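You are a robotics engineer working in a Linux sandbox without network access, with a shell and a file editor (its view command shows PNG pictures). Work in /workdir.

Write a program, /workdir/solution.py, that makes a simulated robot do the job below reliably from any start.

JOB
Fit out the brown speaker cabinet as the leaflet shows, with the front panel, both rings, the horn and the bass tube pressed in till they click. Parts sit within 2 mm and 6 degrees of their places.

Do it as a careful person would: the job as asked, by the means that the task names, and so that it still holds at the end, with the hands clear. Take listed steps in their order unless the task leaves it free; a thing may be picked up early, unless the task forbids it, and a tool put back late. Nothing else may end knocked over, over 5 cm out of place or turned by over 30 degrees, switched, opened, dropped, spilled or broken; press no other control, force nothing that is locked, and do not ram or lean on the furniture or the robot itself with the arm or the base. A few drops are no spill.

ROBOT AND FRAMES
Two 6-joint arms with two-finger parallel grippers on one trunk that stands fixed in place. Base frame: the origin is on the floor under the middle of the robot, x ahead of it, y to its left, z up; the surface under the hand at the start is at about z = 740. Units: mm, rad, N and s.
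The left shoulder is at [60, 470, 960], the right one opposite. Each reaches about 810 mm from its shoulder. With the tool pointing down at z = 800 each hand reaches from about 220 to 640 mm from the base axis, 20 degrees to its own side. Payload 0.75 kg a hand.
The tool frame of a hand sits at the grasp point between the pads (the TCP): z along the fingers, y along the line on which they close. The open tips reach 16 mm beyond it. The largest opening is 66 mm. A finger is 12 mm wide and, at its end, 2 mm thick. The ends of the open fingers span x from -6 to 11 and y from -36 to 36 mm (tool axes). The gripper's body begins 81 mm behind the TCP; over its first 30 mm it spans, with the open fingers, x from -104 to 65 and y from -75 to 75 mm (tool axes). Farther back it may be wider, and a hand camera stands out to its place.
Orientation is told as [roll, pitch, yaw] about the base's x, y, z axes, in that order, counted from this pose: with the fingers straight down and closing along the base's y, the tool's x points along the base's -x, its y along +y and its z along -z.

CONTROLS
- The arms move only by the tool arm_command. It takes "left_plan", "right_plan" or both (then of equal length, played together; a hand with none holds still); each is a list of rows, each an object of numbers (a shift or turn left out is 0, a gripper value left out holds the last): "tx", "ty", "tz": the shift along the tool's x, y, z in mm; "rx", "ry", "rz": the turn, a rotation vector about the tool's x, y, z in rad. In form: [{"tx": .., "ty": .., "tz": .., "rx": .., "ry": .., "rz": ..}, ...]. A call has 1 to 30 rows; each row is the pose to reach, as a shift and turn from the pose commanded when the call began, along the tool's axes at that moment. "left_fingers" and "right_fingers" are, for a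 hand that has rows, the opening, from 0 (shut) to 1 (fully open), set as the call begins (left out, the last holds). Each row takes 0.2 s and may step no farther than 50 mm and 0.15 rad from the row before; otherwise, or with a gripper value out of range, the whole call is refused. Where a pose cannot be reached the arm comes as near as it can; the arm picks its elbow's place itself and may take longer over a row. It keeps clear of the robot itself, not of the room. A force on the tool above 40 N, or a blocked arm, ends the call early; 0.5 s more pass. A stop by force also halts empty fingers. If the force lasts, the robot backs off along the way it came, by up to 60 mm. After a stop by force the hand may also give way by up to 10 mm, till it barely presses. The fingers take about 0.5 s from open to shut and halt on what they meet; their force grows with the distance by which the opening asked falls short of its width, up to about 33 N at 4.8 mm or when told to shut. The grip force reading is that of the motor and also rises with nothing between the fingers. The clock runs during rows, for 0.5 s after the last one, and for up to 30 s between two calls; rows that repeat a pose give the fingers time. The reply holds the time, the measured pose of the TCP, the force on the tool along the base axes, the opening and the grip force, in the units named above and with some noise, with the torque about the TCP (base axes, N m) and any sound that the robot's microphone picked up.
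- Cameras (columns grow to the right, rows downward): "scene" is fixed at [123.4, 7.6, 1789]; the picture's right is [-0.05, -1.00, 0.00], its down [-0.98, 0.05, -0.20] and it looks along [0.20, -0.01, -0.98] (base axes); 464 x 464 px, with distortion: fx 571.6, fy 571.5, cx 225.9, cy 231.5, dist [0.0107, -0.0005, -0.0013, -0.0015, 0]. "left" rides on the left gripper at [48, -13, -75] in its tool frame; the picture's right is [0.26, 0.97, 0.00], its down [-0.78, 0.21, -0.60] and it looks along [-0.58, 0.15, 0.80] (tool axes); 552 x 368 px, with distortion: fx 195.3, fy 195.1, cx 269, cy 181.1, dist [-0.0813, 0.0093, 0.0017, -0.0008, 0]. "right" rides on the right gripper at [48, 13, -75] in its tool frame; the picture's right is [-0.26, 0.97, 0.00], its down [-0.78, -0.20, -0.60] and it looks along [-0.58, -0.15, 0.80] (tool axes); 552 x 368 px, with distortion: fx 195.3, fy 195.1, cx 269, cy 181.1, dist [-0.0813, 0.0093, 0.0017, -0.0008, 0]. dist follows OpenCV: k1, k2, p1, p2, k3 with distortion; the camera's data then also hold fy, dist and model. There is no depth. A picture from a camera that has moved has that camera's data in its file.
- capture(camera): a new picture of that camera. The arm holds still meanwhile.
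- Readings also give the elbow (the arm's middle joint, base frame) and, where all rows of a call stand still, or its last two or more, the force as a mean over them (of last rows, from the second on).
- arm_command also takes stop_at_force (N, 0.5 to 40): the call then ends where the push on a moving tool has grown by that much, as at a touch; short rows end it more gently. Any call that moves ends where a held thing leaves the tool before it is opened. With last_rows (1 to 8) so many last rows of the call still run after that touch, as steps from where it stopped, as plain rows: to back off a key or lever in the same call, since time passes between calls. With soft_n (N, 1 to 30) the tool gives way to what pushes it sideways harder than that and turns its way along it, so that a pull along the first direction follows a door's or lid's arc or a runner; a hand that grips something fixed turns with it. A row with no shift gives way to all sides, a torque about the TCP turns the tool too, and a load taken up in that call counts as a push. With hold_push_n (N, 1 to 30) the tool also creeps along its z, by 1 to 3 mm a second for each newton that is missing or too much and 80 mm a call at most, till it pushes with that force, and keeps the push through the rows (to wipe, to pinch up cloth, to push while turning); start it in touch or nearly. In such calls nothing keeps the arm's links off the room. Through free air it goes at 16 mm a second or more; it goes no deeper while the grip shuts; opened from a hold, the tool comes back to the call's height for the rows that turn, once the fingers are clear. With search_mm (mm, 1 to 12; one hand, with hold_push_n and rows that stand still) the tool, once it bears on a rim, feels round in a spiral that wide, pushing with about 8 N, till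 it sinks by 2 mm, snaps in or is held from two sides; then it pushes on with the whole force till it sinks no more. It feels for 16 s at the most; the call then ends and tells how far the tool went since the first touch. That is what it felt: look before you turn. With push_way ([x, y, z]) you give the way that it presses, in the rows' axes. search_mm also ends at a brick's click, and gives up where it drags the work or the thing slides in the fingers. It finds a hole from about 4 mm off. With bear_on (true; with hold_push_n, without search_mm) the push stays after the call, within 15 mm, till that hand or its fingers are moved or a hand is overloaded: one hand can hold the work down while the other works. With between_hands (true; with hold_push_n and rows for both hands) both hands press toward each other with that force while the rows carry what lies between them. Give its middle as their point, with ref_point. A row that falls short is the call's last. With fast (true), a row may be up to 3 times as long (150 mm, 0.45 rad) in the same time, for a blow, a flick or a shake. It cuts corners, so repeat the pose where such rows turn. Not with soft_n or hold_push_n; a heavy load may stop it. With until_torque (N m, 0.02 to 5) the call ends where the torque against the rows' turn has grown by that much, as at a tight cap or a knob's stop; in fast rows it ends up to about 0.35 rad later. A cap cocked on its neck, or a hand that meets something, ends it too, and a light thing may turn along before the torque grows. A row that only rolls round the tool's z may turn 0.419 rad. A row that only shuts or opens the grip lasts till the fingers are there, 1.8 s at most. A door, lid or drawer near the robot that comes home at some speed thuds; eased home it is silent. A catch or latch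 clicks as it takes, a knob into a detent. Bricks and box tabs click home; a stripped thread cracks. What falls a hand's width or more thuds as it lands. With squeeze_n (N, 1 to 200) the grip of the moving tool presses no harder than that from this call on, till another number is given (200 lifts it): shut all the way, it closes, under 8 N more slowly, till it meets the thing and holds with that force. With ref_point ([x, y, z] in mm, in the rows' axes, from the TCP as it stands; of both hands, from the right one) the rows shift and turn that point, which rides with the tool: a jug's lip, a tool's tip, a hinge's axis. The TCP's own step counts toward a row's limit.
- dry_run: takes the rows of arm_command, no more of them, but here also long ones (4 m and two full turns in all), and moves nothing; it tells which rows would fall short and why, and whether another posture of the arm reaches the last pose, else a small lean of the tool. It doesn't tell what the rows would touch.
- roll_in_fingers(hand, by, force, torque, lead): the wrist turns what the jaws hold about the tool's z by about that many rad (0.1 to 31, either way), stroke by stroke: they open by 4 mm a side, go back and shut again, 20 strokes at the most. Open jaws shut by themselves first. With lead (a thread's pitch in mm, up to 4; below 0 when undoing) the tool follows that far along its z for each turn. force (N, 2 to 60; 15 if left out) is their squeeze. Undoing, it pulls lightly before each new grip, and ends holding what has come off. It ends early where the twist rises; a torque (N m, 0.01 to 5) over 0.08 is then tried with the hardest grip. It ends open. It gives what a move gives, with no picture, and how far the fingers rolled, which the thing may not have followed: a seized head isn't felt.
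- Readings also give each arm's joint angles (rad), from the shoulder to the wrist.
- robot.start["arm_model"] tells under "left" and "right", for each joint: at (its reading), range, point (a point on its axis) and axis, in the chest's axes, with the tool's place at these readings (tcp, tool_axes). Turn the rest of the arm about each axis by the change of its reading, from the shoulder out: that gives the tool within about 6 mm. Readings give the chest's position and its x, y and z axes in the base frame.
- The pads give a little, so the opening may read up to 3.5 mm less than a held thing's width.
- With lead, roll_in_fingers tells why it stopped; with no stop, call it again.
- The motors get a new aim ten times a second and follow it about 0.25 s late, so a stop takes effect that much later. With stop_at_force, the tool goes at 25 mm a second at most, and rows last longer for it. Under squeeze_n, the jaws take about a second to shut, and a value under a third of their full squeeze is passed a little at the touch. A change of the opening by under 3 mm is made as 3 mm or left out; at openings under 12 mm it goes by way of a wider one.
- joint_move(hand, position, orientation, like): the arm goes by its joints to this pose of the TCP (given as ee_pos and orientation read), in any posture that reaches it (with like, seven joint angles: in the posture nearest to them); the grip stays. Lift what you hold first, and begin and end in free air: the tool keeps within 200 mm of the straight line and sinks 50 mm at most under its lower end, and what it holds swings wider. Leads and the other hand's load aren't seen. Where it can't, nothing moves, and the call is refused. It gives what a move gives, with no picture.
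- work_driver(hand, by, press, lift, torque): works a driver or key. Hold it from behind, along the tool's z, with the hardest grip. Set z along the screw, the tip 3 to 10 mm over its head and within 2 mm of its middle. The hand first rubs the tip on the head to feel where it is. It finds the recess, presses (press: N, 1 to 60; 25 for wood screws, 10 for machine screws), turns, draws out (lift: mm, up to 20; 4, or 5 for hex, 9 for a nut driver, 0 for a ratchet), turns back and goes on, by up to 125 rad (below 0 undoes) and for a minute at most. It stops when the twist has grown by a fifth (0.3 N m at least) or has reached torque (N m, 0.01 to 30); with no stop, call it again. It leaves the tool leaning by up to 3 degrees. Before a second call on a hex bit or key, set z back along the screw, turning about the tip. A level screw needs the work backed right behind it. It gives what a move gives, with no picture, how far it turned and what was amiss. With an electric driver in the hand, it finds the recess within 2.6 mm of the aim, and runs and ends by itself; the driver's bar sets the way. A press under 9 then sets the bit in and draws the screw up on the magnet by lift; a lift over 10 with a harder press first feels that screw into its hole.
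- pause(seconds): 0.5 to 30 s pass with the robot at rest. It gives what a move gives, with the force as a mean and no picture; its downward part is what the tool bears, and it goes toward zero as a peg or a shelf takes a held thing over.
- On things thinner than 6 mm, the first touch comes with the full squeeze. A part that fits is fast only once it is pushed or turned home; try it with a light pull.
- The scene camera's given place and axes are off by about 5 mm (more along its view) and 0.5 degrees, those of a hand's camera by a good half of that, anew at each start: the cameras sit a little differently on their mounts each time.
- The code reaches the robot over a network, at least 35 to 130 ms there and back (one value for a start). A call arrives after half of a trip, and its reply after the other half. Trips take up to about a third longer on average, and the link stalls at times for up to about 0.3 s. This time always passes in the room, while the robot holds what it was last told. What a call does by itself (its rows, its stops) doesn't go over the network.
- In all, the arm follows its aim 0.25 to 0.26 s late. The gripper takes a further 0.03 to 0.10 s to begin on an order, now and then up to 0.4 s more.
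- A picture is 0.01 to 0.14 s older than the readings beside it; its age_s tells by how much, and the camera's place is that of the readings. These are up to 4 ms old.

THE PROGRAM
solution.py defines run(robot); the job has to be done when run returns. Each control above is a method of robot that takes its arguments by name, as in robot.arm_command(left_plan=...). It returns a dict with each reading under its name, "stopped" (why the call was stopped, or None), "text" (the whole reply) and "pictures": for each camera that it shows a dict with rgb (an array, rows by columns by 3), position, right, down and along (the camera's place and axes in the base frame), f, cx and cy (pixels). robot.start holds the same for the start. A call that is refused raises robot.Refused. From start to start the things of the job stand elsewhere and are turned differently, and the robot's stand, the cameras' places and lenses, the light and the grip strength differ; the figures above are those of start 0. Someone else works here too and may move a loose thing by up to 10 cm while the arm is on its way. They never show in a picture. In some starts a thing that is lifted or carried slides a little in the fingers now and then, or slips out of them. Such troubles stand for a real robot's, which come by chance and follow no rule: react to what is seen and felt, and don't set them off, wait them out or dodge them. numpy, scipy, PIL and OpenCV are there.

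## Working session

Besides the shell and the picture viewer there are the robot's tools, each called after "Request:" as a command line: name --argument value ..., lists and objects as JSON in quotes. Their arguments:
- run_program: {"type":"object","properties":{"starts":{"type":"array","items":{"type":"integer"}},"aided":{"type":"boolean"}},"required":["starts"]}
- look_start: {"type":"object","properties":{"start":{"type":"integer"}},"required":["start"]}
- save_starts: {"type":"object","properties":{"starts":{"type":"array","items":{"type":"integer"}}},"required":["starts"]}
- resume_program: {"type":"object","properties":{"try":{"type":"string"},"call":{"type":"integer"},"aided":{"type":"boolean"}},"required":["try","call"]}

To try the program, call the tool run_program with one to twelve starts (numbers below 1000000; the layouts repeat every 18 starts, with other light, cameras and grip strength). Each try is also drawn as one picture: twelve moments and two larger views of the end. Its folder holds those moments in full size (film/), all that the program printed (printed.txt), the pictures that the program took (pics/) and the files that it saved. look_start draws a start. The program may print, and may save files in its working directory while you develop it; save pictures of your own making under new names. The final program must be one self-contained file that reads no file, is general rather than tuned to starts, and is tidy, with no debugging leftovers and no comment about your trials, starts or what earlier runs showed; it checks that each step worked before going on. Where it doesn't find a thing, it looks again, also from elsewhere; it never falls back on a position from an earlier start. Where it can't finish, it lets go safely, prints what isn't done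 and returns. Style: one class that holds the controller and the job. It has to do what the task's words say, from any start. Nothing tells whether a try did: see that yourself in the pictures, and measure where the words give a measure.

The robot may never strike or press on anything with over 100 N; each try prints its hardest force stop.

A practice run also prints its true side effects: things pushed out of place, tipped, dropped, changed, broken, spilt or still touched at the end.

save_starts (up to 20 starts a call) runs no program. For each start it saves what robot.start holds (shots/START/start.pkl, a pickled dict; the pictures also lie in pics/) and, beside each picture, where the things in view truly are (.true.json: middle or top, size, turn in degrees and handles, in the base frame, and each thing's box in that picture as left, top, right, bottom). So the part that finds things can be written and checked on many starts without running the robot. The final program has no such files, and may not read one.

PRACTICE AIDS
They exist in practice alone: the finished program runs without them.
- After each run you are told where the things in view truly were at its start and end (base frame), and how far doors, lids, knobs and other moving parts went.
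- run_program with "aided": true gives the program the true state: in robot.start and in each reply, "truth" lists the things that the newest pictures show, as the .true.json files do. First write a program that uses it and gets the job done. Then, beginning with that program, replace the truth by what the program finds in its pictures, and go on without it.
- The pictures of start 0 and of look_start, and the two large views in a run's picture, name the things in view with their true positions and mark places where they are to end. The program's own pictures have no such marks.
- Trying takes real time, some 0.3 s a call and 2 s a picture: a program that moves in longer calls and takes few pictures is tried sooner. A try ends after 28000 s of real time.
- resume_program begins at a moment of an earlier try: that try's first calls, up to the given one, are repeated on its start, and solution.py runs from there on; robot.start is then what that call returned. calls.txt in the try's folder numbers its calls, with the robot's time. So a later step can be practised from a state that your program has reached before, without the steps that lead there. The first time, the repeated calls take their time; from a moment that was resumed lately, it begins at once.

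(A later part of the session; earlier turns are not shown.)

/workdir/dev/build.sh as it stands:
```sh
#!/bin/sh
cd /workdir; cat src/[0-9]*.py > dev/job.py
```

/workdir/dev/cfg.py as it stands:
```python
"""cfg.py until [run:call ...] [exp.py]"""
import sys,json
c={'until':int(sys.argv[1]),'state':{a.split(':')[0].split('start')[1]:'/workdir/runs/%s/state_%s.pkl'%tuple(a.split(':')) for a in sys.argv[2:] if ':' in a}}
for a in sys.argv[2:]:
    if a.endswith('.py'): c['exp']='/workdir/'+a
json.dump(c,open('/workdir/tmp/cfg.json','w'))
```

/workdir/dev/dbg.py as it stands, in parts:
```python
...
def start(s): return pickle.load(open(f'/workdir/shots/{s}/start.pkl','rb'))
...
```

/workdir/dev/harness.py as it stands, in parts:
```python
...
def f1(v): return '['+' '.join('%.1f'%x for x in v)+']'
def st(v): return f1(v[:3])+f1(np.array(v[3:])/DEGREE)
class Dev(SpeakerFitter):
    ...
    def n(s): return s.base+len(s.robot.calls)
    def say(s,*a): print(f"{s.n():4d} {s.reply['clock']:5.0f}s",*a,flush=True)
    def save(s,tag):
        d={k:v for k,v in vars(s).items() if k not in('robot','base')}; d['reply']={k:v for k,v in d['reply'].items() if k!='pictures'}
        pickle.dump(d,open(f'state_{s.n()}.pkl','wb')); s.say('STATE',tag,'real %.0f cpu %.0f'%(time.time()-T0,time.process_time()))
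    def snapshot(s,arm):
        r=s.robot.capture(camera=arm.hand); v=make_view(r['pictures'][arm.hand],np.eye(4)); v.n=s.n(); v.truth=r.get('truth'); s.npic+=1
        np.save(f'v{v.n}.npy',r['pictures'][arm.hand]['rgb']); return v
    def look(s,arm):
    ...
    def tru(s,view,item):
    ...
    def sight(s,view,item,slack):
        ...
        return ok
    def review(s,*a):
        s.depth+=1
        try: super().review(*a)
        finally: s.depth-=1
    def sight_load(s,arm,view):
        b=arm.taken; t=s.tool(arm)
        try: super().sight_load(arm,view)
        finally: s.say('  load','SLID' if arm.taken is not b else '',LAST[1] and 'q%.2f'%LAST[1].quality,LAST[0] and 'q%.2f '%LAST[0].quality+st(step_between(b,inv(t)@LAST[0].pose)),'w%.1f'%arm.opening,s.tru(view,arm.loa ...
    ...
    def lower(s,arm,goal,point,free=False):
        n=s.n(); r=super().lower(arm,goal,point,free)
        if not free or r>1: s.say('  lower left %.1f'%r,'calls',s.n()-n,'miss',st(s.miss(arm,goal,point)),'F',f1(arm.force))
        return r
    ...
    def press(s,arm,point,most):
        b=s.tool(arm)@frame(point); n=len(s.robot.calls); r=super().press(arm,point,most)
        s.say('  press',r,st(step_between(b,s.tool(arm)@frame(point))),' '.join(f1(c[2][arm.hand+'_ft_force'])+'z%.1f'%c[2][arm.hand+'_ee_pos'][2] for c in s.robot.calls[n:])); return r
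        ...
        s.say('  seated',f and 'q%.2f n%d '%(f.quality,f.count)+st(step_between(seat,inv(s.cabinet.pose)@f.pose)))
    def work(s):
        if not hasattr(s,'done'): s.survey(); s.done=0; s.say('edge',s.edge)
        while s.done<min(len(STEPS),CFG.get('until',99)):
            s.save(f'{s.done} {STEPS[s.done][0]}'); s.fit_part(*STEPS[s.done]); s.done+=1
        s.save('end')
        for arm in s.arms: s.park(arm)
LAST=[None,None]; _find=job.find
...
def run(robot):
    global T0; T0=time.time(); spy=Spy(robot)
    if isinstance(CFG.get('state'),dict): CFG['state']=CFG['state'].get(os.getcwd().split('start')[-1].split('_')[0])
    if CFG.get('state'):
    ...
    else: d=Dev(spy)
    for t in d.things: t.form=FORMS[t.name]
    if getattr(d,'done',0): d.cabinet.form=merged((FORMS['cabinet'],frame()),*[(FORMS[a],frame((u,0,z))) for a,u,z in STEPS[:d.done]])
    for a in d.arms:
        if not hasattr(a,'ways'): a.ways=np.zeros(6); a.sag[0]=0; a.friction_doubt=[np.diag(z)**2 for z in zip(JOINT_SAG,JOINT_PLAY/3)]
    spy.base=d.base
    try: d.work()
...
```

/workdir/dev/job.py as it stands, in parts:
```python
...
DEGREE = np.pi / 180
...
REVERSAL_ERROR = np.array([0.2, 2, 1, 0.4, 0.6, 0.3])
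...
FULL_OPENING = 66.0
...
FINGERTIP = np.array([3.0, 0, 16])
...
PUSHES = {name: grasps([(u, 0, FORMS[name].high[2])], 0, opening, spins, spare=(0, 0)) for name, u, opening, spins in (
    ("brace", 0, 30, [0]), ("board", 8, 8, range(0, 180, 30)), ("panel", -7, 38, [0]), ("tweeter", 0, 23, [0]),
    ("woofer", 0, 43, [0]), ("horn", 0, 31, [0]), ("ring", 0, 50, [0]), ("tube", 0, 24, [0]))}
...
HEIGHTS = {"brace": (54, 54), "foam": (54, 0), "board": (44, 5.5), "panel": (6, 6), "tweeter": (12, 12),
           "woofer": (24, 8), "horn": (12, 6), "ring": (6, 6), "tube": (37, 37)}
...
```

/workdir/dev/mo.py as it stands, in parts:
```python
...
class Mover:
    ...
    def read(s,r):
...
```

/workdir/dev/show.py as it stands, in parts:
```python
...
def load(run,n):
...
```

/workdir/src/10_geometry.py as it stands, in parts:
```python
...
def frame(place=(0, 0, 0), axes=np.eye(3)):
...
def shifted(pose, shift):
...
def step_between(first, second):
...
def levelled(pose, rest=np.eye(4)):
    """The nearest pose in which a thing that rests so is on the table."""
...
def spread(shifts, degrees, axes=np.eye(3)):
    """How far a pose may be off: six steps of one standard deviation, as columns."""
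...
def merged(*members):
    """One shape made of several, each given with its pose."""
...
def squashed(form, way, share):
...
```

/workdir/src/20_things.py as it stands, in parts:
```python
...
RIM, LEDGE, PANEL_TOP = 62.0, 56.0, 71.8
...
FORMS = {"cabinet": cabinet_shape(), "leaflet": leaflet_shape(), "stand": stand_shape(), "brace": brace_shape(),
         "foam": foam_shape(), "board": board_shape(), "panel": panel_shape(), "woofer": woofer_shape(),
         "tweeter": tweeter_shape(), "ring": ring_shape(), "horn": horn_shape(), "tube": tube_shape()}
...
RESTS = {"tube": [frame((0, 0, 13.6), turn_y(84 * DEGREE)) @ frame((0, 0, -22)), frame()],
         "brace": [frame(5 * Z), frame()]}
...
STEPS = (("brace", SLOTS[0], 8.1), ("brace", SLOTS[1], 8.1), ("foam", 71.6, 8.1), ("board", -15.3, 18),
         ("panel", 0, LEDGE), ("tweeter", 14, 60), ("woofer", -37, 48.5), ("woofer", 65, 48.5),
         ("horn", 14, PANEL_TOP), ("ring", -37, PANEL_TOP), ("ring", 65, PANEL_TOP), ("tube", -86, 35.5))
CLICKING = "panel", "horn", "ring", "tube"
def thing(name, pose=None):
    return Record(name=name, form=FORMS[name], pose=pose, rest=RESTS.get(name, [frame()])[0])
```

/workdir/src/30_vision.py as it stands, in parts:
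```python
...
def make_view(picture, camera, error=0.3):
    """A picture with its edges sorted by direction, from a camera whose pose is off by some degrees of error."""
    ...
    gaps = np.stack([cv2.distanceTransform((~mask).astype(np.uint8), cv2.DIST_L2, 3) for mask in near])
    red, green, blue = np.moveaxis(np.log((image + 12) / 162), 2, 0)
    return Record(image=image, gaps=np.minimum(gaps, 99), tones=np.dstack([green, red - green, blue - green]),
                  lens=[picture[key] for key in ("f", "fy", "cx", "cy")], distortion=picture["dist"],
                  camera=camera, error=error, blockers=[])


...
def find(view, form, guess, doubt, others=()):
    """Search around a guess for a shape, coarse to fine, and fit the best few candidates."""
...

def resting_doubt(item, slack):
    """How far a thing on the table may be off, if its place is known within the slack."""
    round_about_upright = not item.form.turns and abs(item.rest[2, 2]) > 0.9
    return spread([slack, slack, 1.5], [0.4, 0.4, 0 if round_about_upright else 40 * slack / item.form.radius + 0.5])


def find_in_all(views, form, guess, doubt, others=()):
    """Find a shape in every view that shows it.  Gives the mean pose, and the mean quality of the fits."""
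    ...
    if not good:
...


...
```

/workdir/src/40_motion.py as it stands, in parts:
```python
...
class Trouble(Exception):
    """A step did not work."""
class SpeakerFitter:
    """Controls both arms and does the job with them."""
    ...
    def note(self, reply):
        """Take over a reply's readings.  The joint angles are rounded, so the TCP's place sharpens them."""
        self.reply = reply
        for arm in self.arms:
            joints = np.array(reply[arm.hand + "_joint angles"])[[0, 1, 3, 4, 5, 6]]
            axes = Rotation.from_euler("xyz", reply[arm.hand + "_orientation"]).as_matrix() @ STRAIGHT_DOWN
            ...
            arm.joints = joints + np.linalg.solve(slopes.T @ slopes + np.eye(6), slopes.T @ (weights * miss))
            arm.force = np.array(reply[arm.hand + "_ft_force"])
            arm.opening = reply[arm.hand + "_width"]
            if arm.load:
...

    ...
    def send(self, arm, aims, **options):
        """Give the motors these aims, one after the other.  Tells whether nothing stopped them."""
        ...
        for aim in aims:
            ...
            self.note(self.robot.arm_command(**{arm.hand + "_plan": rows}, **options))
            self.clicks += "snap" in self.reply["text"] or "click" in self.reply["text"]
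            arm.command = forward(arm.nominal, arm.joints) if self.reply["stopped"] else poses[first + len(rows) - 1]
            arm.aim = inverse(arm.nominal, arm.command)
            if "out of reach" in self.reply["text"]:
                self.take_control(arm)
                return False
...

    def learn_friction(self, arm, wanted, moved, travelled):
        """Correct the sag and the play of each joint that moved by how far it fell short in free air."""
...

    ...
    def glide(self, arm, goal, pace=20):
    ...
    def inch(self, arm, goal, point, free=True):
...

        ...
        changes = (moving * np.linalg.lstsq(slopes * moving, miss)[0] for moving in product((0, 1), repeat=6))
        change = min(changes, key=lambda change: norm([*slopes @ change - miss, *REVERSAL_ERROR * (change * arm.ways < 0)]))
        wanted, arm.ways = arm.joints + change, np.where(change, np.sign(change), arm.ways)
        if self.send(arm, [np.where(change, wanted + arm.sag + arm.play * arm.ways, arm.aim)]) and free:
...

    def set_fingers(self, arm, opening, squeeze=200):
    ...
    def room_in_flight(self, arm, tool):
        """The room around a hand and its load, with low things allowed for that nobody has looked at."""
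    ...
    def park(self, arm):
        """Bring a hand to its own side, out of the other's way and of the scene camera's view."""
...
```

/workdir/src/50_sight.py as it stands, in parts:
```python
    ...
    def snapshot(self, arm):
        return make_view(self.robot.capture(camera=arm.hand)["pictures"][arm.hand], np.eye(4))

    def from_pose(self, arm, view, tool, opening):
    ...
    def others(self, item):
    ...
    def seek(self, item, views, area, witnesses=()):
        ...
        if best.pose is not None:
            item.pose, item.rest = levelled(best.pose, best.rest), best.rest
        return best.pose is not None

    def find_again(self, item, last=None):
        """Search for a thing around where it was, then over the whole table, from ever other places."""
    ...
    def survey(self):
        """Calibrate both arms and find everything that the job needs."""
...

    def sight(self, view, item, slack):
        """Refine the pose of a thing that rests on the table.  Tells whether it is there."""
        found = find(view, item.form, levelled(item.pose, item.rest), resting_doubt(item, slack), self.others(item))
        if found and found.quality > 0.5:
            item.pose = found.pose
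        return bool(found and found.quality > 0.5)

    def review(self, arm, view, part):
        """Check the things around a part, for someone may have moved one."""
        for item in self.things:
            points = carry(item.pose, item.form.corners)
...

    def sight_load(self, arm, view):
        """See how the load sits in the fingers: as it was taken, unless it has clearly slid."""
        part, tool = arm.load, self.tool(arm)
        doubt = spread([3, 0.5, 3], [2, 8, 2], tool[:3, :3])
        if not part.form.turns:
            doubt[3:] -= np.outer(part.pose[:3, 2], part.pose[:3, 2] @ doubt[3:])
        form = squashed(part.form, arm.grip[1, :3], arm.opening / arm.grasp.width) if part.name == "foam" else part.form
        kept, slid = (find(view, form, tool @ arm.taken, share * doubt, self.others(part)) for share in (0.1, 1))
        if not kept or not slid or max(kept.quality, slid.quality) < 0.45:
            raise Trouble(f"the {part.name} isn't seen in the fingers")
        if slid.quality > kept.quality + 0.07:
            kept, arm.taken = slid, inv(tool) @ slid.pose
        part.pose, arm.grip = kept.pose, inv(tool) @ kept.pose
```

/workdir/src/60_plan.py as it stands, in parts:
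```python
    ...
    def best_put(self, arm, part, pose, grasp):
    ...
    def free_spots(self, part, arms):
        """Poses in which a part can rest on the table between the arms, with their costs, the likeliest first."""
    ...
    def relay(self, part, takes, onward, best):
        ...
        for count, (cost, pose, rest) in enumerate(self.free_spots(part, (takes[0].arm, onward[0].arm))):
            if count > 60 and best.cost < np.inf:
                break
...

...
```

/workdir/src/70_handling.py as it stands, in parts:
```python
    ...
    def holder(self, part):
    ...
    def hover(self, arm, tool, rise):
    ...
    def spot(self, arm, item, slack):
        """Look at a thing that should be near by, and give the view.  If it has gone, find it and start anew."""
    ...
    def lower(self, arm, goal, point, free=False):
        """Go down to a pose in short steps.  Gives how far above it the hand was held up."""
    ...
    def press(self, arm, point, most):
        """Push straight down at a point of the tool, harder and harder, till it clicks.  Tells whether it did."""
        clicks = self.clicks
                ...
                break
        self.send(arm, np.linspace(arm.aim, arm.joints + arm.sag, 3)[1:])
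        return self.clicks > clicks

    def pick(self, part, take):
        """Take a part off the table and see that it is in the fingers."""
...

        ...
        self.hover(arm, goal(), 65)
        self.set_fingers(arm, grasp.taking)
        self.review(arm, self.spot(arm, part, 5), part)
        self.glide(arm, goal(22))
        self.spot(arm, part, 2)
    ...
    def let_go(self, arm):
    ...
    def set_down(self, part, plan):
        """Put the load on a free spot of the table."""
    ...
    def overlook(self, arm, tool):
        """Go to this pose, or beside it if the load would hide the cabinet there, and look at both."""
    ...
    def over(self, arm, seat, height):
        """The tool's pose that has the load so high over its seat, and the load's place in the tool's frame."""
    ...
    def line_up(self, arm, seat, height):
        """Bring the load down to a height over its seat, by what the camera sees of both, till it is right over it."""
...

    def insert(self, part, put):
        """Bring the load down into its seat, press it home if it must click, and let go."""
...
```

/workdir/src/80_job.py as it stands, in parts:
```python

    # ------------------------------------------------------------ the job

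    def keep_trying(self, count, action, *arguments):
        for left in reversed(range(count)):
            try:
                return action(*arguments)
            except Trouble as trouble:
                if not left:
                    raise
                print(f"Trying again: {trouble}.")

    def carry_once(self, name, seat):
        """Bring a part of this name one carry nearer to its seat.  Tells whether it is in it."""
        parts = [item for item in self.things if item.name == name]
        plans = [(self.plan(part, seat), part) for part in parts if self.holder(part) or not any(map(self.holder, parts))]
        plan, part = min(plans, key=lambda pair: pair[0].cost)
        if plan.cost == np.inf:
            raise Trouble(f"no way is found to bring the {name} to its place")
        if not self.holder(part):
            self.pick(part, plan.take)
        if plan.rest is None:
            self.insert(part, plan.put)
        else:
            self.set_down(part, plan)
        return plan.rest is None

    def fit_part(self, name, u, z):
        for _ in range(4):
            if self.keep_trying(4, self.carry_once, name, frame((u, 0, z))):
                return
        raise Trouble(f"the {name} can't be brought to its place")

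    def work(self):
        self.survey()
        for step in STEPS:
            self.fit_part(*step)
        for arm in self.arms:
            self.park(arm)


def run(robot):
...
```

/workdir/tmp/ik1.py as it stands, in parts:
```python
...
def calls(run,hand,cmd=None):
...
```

```bash
cd /workdir; python3 - <<'E'
p='src/60_plan.py'; s=open(p).read()
s=s.replace("if count > 60 and best.cost < np.inf:","if count > 60 and best.cost < 14 + count / 15:")
open(p,'w').write(s)

p='src/30_vision.py'; s=open(p).read()
s=s.replace('''    red, green, blue = np.moveaxis(np.log((image + 12) / 162), 2, 0)
    return Record(image=image, gaps=np.minimum(gaps, 99), tones=np.dstack([green, red - green, blue - green]),
''','''    red, green, blue = np.moveaxis(np.log((image + 12) / 162), 2, 0)
    tones = np.dstack([np.maximum(green, -1.3), red - green, blue - green])
    return Record(image=image, gaps=np.minimum(gaps, 99), tones=tones,
''')
s=s.replace('''    """How far a thing on the table may be off, if its place is known within the slack."""
''','''    """How far a thing at rest may be off, if its place is known within the slack."""
    if item.rest is None:
        return spin_free(spread([slack / 2] * 3, [slack] * 3), item.form, item.pose)
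''')
s=s.replace('''def resting_doubt(''','''def spin_free(doubt, form, pose):
    """The doubt without the turn of a round thing about its own axis, which doesn't show."""
    axis = np.r_[0, 0, 0, pose[:3, 2]] * (not form.turns)
    return doubt - np.outer(axis, axis @ doubt)


def resting_doubt(''')
s=s.replace('''def find_in_all(''','''def find_near_or_far(view, form, guess, near, far, others):
    """A shape is taken to be near the guess, unless it clearly fits better farther off.  Tells which, too."""
    near, far = (find(view, form, guess, spin_free(doubt, form, guess), others) for doubt in (near, far))
    if not near or not far or max(near.quality, far.quality) < 0.42:
        return None, True
    return (far.pose, True) if far.quality > near.quality + 0.07 else (near.pose, False)


def find_in_all(''')
open(p,'w').write(s)

p='src/40_motion.py'; s=open(p).read()
s=s.replace('''        self.reply = reply
''','''        self.reply = reply
        self.clicks += "snap" in reply["text"] or "click" in reply["text"]
''')
s=s.replace('''            self.clicks += "snap" in self.reply["text"] or "click" in self.reply["text"]
''','')
s=s.replace('''            arm.force = np.array(reply[arm.hand + "_ft_force"])
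''','')
s=s.replace('''            if "out of reach" in self.reply["text"]:
''','''            if arm.load and arm.opening < arm.grasp.width - arm.grasp.give:
                self.lose(arm)
            if "out of reach" in self.reply["text"]:
''')
s=s.replace('''    def learn_friction(''','''    def lose(self, arm):
        part, arm.load = arm.load, None
        part.lost = True
        raise Trouble(f"the {part.name} has slipped out of the fingers")

    def learn_friction(''')
s=s.replace('''        change = min(changes, key=lambda change: norm([*slopes @ change - miss, *REVERSAL_ERROR * (change * arm.ways < 0)]))
''','''        change = min(changes, key=lambda step: norm([*slopes @ step - miss, *REVERSAL_ERROR * (step * arm.ways < 0)]))
''')
open(p,'w').write(s)

p='src/20_things.py'; s=open(p).read()
s=s.replace("rest=RESTS.get(name, [frame()])[0])","rest=RESTS.get(name, [frame()])[0], lost=False, tries=0)")
open(p,'w').write(s)

p='src/50_sight.py'; s=open(p).read()
s=s.replace('''        return make_view(self.robot.capture(camera=arm.hand)["pictures"][arm.hand], np.eye(4))
''','''        self.note(self.robot.capture(camera=arm.hand))
        return make_view(self.reply["pictures"][arm.hand], np.eye(4))
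''')
s=s.replace("item.pose, item.rest = levelled(best.pose, best.rest), best.rest","item.pose, item.rest, item.lost = levelled(best.pose, best.rest), best.rest, False")
a=s.index('    def sight(self'); b=s.index('    def review(')
s=s[:a]+'''    def sight(self, view, item, slack):
        """Refine the pose of a thing at rest.  Tells whether it is there."""
        guess = item.pose if item.rest is None else levelled(item.pose, item.rest)
        found = find(view, item.form, guess, resting_doubt(item, slack), self.others(item))
        there = bool(found) and found.quality > (0.42 if slack < 3 else 0.5)
        if there:
            item.pose = found.pose
        return there

'''+s[b:]
a=s.index('    def sight_load(')
s=s[:a]+'''    def sight_load(self, arm, view):
        """See how the load sits in the fingers: as it was taken, unless it has clearly slid."""
        part, tool, form = arm.load, self.tool(arm), arm.load.form
        if part.name == "foam":
            form = squashed(form, arm.grip[1, :3], arm.opening / arm.grasp.width)
        doubt = spread([3, 0.5, 3], [2, 8, 2], tool[:3, :3])
        pose, slid = find_near_or_far(view, form, tool @ arm.taken, 0.1 * doubt, doubt, self.others(part))
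        if pose is None:
            raise Trouble(f"the {part.name} isn't seen in the fingers")
        part.pose, arm.grip = pose, inv(tool) @ pose
        if slid:
            arm.taken = arm.grip

    def sight_seated(self, arm, part, seat):
        """See how a part lies in the cabinet.  Gives the step to it from its seat."""
        view = self.look(arm)
        self.sight(view, self.cabinet, 2)
        near, far = spread([1.2, 1.2, 0.6], [0.7, 0.7, 2]), spread([3.5, 3.5, 6], [5, 5, 5])
        pose, _ = find_near_or_far(view, part.form, self.cabinet.pose @ seat, near, far, self.others(part))
        if pose is None:
            part.lost = True
            raise Trouble(f"the {part.name} isn't seen in its place")
        part.pose = pose
        middle = frame((part.form.low + part.form.high) / 2)
        return step_between(self.cabinet.pose @ seat @ middle, pose @ middle)

'''
open(p,'w').write(s)

p='src/70_handling.py'; s=open(p).read()
s=s.replace('''        """Push straight down at a point of the tool, harder and harder, till it clicks.  Tells whether it did."""''','''        """Push straight down at a point of the tool, harder and harder up to a force, or till it clicks."""''')
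s=s.replace('''        self.send(arm, np.linspace(arm.aim, arm.joints + arm.sag, 3)[1:])
        return self.clicks > clicks
''','''        self.send(arm, np.linspace(arm.aim, arm.joints + arm.sag, 3)[1:])
''')
s=s.replace('''            self.set_fingers(arm, grasp.taking)
            self.rise(arm, 25)
            raise Trouble''','''            self.set_fingers(arm, grasp.taking)
            raise Trouble''')
a=s.index('    def insert(')
s=s[:a]+'''    def insert(self, part, put, seat):
        """Bring the load down into its seat, press it home if it must click, and let go."""
        arm, (clear, tight), clicks = put.arm, HEIGHTS[part.name], self.clicks
        self.overlook(arm, self.over(arm, seat, clear + 32)[0])
        self.glide(arm, self.over(arm, seat, clear + 18)[0])
        self.line_up(arm, seat, max(tight + 1.5, put.drop))
        if self.lower(arm, *self.over(arm, seat, put.drop)) > 5:
            raise Trouble(f"the {part.name} catches on its way in")
        if part.name in CLICKING and not put.drop and self.clicks == clicks:
            self.press(arm, arm.grip[:3, 3], 32)
        self.let_go(arm)
        part.pose, part.rest = self.cabinet.pose @ seat, None
        self.rise(arm, 35 + max(RIM - seat[2, 3] - part.form.high[2], 0))

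    def push(self, part):
        """Press on a part in the cabinet with the fingertips.  Gives the arm that did."""
        holds = self.holds(self.best_take, part, part.pose, PUSHES)
        if not holds:
            raise Trouble(f"the fingertips can't get at the {part.name}")
        arm, tool = holds[0].arm, inv(self.cabinet.pose) @ holds[0].pose @ holds[0].grasp.tool
        rise = 30 + max(RIM - tool[2, 3], 0)
        self.hover(arm, self.cabinet.pose @ tool, rise)
        self.set_fingers(arm, holds[0].grasp.taking)
        self.spot(arm, self.cabinet, 2.5)
        self.glide(arm, shifted(self.cabinet.pose @ tool, 16 * Z))
        self.lower(arm, shifted(self.cabinet.pose @ tool, 5 * Z), FINGERTIP, free=True)
        self.lower(arm, shifted(self.cabinet.pose @ tool, -Z), FINGERTIP)
        self.press(arm, FINGERTIP, 38 if part.name in CLICKING else 14)
        self.rise(arm, rise + 8)
        self.set_fingers(arm, FULL_OPENING)
        return arm

    def fit(self, part, put):
        """Put the load into its seat and see that it is home, with a push or two if need be."""
        arm, seat, clicks = put.arm, inv(self.cabinet.pose) @ put.pose, self.clicks
        self.insert(part, put, seat)
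        tolerance, part.tries = 1.5 + 0.2 * part.tries, part.tries + 1
        for pushes in range(3):
            off = self.sight_seated(arm, part, seat)
            placed = max(norm(off[:2]), off[2]) < tolerance and norm(off[3:]) < 3 * tolerance * DEGREE
            if self.clicks > clicks if part.name in CLICKING else placed:
                self.things = [item for item in self.things if item is not part]
                self.cabinet.form = merged((self.cabinet.form, frame()), (part.form, inv(self.cabinet.pose) @ part.pose))
                return
            if pushes == 2 or part.name not in PUSHES or norm(off[:2]) > 3.5:
                raise Trouble(f"the {part.name} isn't home")
            arm = self.push(part)

'''
open(p,'w').write(s)

open('src/80_job.py','w').write('''    # ------------------------------------------------------------ the job

    def back_off(self):
        """Lift each hand out of a tight place."""
        for arm in self.arms:
            for _ in range(4):
                if not arm.parked and self.room_in_flight(arm, self.tool(arm)) < 12:
                    self.rise(arm, 22)

    def keep_trying(self, count, action, *arguments):
        for left in reversed(range(count)):
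            try:
                return action(*arguments)
            except Trouble as trouble:
                if not left:
                    raise
                print(f"Trying again: {trouble}.")

    def carry_once(self, name, seat):
        """Bring a part of this name one carry nearer to its seat.  Tells whether it is home."""
        self.back_off()
        parts = [item for item in self.things if item.name == name]
        for part in parts:
            if part.lost:
                self.find_again(part, part.pose)
        begun = [part for part in parts if self.holder(part) or part.rest is None]
        plan, part = min(((self.plan(part, seat), part) for part in begun or parts), key=lambda pair: pair[0].cost)
        if plan.cost == np.inf:
            raise Trouble(f"no way is found to bring the {name} to its place")
        if not self.holder(part):
            self.pick(part, plan.take)
        if plan.rest is None:
            self.fit(part, plan.put)
        else:
            self.set_down(part, plan)
        return plan.rest is None

    def fit_part(self, name, u, z):
        for _ in range(5):
            if self.keep_trying(6, self.carry_once, name, frame((u, 0, z))):
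                return
        raise Trouble(f"the {name} can't be brought to its place")

    def withdraw(self, arm):
        """Put down what a hand still holds, and bring it clear."""
        self.back_off()
        if part := arm.load:
            puts = ((self.best_put(arm, part, pose, arm.grasp), pose, rest)
                    for _, pose, rest in self.free_spots(part, [arm]))
            put, pose, rest = next((put for put in puts if put[0].cost < np.inf), (None, None, None))
            if put is None:
                raise Trouble(f"there is no room to put the {part.name} down")
            self.set_down(part, Record(put=put, spot=pose, rest=rest))
        if not arm.parked:
            self.park(arm)

    def work(self):
        steps = list(STEPS)
        try:
            self.survey()
            while steps:
                self.fit_part(*steps[0])
                steps.pop(0)
            print("The cabinet is fitted out.")
        except Trouble as trouble:
            print(f"Giving up: {trouble}.  Not fitted: {', '.join(step[0] for step in steps)}.")
        for arm in sorted(self.arms, key=lambda arm: arm.parked):
            try:
                self.keep_trying(3, self.withdraw, arm)
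            except Trouble as trouble:
                print(f"The {arm.hand} hand isn't clear: {trouble}.")


def run(robot):
    SpeakerFitter(robot).work()
''')
p='dev/harness.py'; s=open(p).read()
s=s.replace('''        r=s.robot.capture(camera=arm.hand); v=make_view(r['pictures'][arm.hand],np.eye(4)); v.n=s.n(); v.truth=r.get('truth'); s.npic+=1
''','''        v=super().snapshot(arm); r=s.reply; v.n=s.n(); v.truth=r.get('truth'); s.npic+=1
''')
s=s.replace("f1(arm.force)","f1(s.reply[arm.hand+'_ft_force'])")
s=s.replace("n=len(s.robot.calls); r=super().press(arm,point,most)","n=len(s.robot.calls); c=s.clicks; super().press(arm,point,most); r=s.clicks>c")
a=s.index('    def insert(');b=s.index('    def work(')
s=s[:a]+'''    def sight_seated(s,arm,part,seat):
        o=None
        try: o=super().sight_seated(arm,part,seat); return o
        finally: s.say('  seated',LAST[1] and 'q%.2f n%d'%(LAST[1].quality,LAST[1].count),LAST[0] and 'q%.2f'%LAST[0].quality,o is not None and st(o),s.tru(Record(truth=s.reply.get('truth')),part))
    def push(s,part): s.say('  push'); return super().push(part)
    def carry_once(s,*a):
        if getattr(s,'again',0)==s.done+1 and not any(x.load for x in s.arms): s.save('again')
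        s.again=s.done+1; return super().carry_once(*a)
'''+s[b:]
s=s.replace("for arm in s.arms: s.park(arm)","for arm in sorted(s.arms,key=lambda a:a.parked): s.withdraw(arm)")
s=s.replace("    for t in d.things: t.form=FORMS[t.name]\n","    for t in d.things:\n        if t is not d.cabinet: t.form=FORMS[t.name]\n        if not hasattr(t,'lost'): t.lost=False; t.tries=0\n")
s=s.replace("    if getattr(d,'done',0): d.cabinet.form=merged((FORMS['cabinet'],frame()),*[(FORMS[a],frame((u,0,z))) for a,u,z in STEPS[:d.done]])\n","")
s=s.replace("d['reply']={k:v for k,v in d['reply'].items() if k!='pictures'}","d['reply']={k:v for k,v in d['reply'].items() if k!='pictures'}")
open(p,'w').write(s)
E
sh dev/build.sh; python3 -c "
import sys; sys.path.insert(0,'dev')
import pickle
from dbg import *
c=pickle.load(open('runs/032_start36/calls.pkl','rb'))
x=[k for k in c if k[0]=='capture'][0][2]; print(x.keys()); print(x['text'][:600]); print(start(3)['text'][:100])"; python3 dev/cfg.py 12 032_start36:665
```

```text
dict_keys(['stopped', 'text', 'taken', 'truth'])
taken
clock: 0.0
left_ee_pos: [319.9, 150.5, 1031.7]
left_orientation: [0.016, 0.014, -0.004]
left_ft_forc
```

```bash
cd /workdir; python3 - <<'E'
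p='src/50_sight.py'; s=open(p).read()
s=s.replace('''        self.note(self.robot.capture(camera=arm.hand))
        return make_view(self.reply["pictures"][arm.hand], np.eye(4))
''','''        return make_view(self.robot.capture(camera=arm.hand)["pictures"][arm.hand], np.eye(4))
''')
open(p,'w').write(s)
p='dev/harness.py'; s=open(p).read()
s=s.replace('''        v=super().snapshot(arm); r=s.reply; v.n=s.n(); v.truth=r.get('truth'); s.npic+=1
''','''        r=s.robot.capture(camera=arm.hand); v=make_view(r['pictures'][arm.hand],np.eye(4)); v.n=s.n(); s.truth=v.truth=r.get('truth'); s.npic+=1
''').replace("s.tru(Record(truth=s.reply.get('truth')),part)","s.tru(s,part)")
open(p,'w').write(s)
E
sh dev/build.sh; head -3 runs/032_start36/calls.txt; tail -3 runs/032_start36/calls.txt
```

```text
1 1.1 s joint_move
2 1.9 s joint_move
3 6.9 s arm_command
740 1017.4 s arm_command
741 1022.4 s arm_command
742 1026.2 s arm_command
```

Request:
resume_program --try "032_start36" --call 665 --aided true

```text
start 36: the program ran to its end; ended at 1047 s after 84 calls; force stops 0; side effects: none; picture: runs/035_start36/film.png
truly, at the start (base frame, mm): brown speaker cabinet middle [386.0, 9.0, 771.0], turned -84.0 degrees; green crossover board middle [288.0, 217.0, 751.0], turned -8.0 degrees; foam block middle [556.0, 309.0, 758.0], turned 2.0 degrees; cabinet brace middle [467.0, 205.0, 768.0], turned -94.0 degrees; cabinet brace middle [515.0, 202.0, 768.0], turned -94.0 degrees; woofer middle [290.0, -226.0, 756.0], turned -108.0 degrees; woofer middle [402.0, -222.0, 756.0], turned 99.0 degrees; tweeter middle [311.0, -343.0, 752.0], turned -127.0 degrees; grey front panel middle [386.0, -129.0, 748.0], turned -94.0 degrees; silver trim ring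 middle [305.0, 117.0, 745.0], turned -148.0 degrees; silver trim ring middle [397.0, 107.0, 745.0], turned -86.0 degrees; red tweeter horn middle [471.0, 109.0, 747.0], turned -95.0 degrees; black bass tube middle [380.0, 209.0, 754.0], turned 141.0 degrees; brace stand middle [491.0, 204.0, 748.0], turned -94.0 degrees; black heat sink middle [375.0, 395.0, 758.0], turned -82.0 degrees; red fuse middle [310.0, 445.0, 756.0], turned -90.0 degrees
truly, at the end (base frame, mm): brown speaker cabinet middle [387.0, 15.0, 771.0], turned -82.0 degrees; woofer middle [451.0, 23.0, 804.0], turned -3.0 degrees; woofer middle [350.0, 9.0, 804.0], turned 111.0 degrees; tweeter middle [400.0, 16.0, 812.0], turned -3.0 degrees; grey front panel middle [387.0, 15.0, 804.0], turned -82.0 degrees; silver trim ring middle [350.0, 10.0, 817.0], turned -119.0 degrees; silver trim ring middle [451.0, 23.0, 817.0], turned -32.0 degrees; red tweeter horn middle [401.0, 16.0, 819.0], turned -54.0 degrees; black bass tube middle [302.0, 3.0, 798.0], turned -81.0 degrees; blue capacitor middle [305.0, 565.0, 756.0], turned -55.0 degrees; blue capacitor middle [305.0, 510.0, 756.0], turned -140.0 degrees; black keypad middle [418.0, -545.0, 783.0], turned -90.0 degrees; radio module middle [375.0, 540.0, 748.0], turned -96.0 degrees; red front cover middle [445.0, -545.0, 780.0], turned -90.0 degrees; red fuse middle [310.0, 445.0, 756.0], turned -90.0 degrees; fuse stand middle [310.0, 445.0, 746.0], turned -90.0 degrees
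 665   920s STATE 11 tube real 0 cpu 1
 665   920s plan tube 11.6 left w32 tilt 34 drop 5 seat (6s)
 681   951s   lower left 0.4 calls 4 miss [-1.9 0.2 -0.4][0.1 0.6 0.1] F [-1.6 0.5 1.4]
 682   952s   shut w30.7 32.7
 684   954s   load  q0.68 q0.71 [-0.8 0.1 1.4][0.3 0.8 0.2] w30.7 T[381.0 205.0 782.0] y141.0 t83 z[765.0, 800.0]
 688   967s   load  q0.77 q0.80 [-0.5 0.2 1.3][0.1 1.0 0.1] w30.7 T[301.0 4.0 863.0] y-81.0 t1 z[840.0, 885.0]
 693   971s   load  q0.65 q0.69 [-1.1 -0.2 1.0][0.6 0.1 0.4] w30.7 T[301.0 3.0 844.0] y-81.0 t1 z[822.0, 866.0]
 704   981s   load  q0.67 q0.72 [-0.8 -0.4 1.2][0.8 0.5 0.6] w30.7 T[302.0 3.0 842.0] y-81.0 t1 z[820.0, 865.0]
 711   987s   lined up 22 [-0.1 -0.1 0.3][0.5 0.6 -0.0] F [1.6 -1.7 0.5]
 719   994s   lower left 0.2 calls 8 miss [0.4 -0.4 -0.2][-0.5 0.1 -0.1] F [-3.1 3.2 0.7]
 722   997s   seated q0.73 n113 q0.76 [-0.5 0.5 0.2][-0.1 -0.1 0.0] T[301.0 3.0 799.0] y-81.0 t0 z[777.0, 821.0]
 722   997s   push
 728  1018s   sight cabinet  q0.55 n610 [0.1 -0.3 1.3][0.2 -0.2 -0.1] T[387.0 15.0 771.0] y-82.0 t0 z[740.0, 802.0]
 741  1030s   lower left 1.2 calls 6 miss [-0.3 -0.4 -1.2][-0.2 0.4 0.2] F [-2.9 -5.8 5.5]
[743]  heard: snap
 744  1034s   press True [-0.0 -0.7 -1.1][0.0 -0.2 0.1] [-0.1 -0.4 10.7]z837.5 [0.5 3.4 17.3]z836.6 [-0.5 -0.8 2.2]z836.8
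 747  1037s   seated q0.68 n113 q0.72 [0.1 -0.0 -0.0][-0.1 0.2 0.0] T[302.0 3.0 798.0] y-81.0 t0 z[776.0, 820.0]
 747  1037s STATE end real 117 cpu 12
 749  1047s pictures 125 real 122 cpu 12
```

```bash
cd /workdir; python3 dev/cfg.py 12; cat tmp/cfg.json; sed -i 's/    spy.base=d.base/    spy.base=d.base/' dev/harness.py
```

```text
{"until": 12, "state": {}}
```

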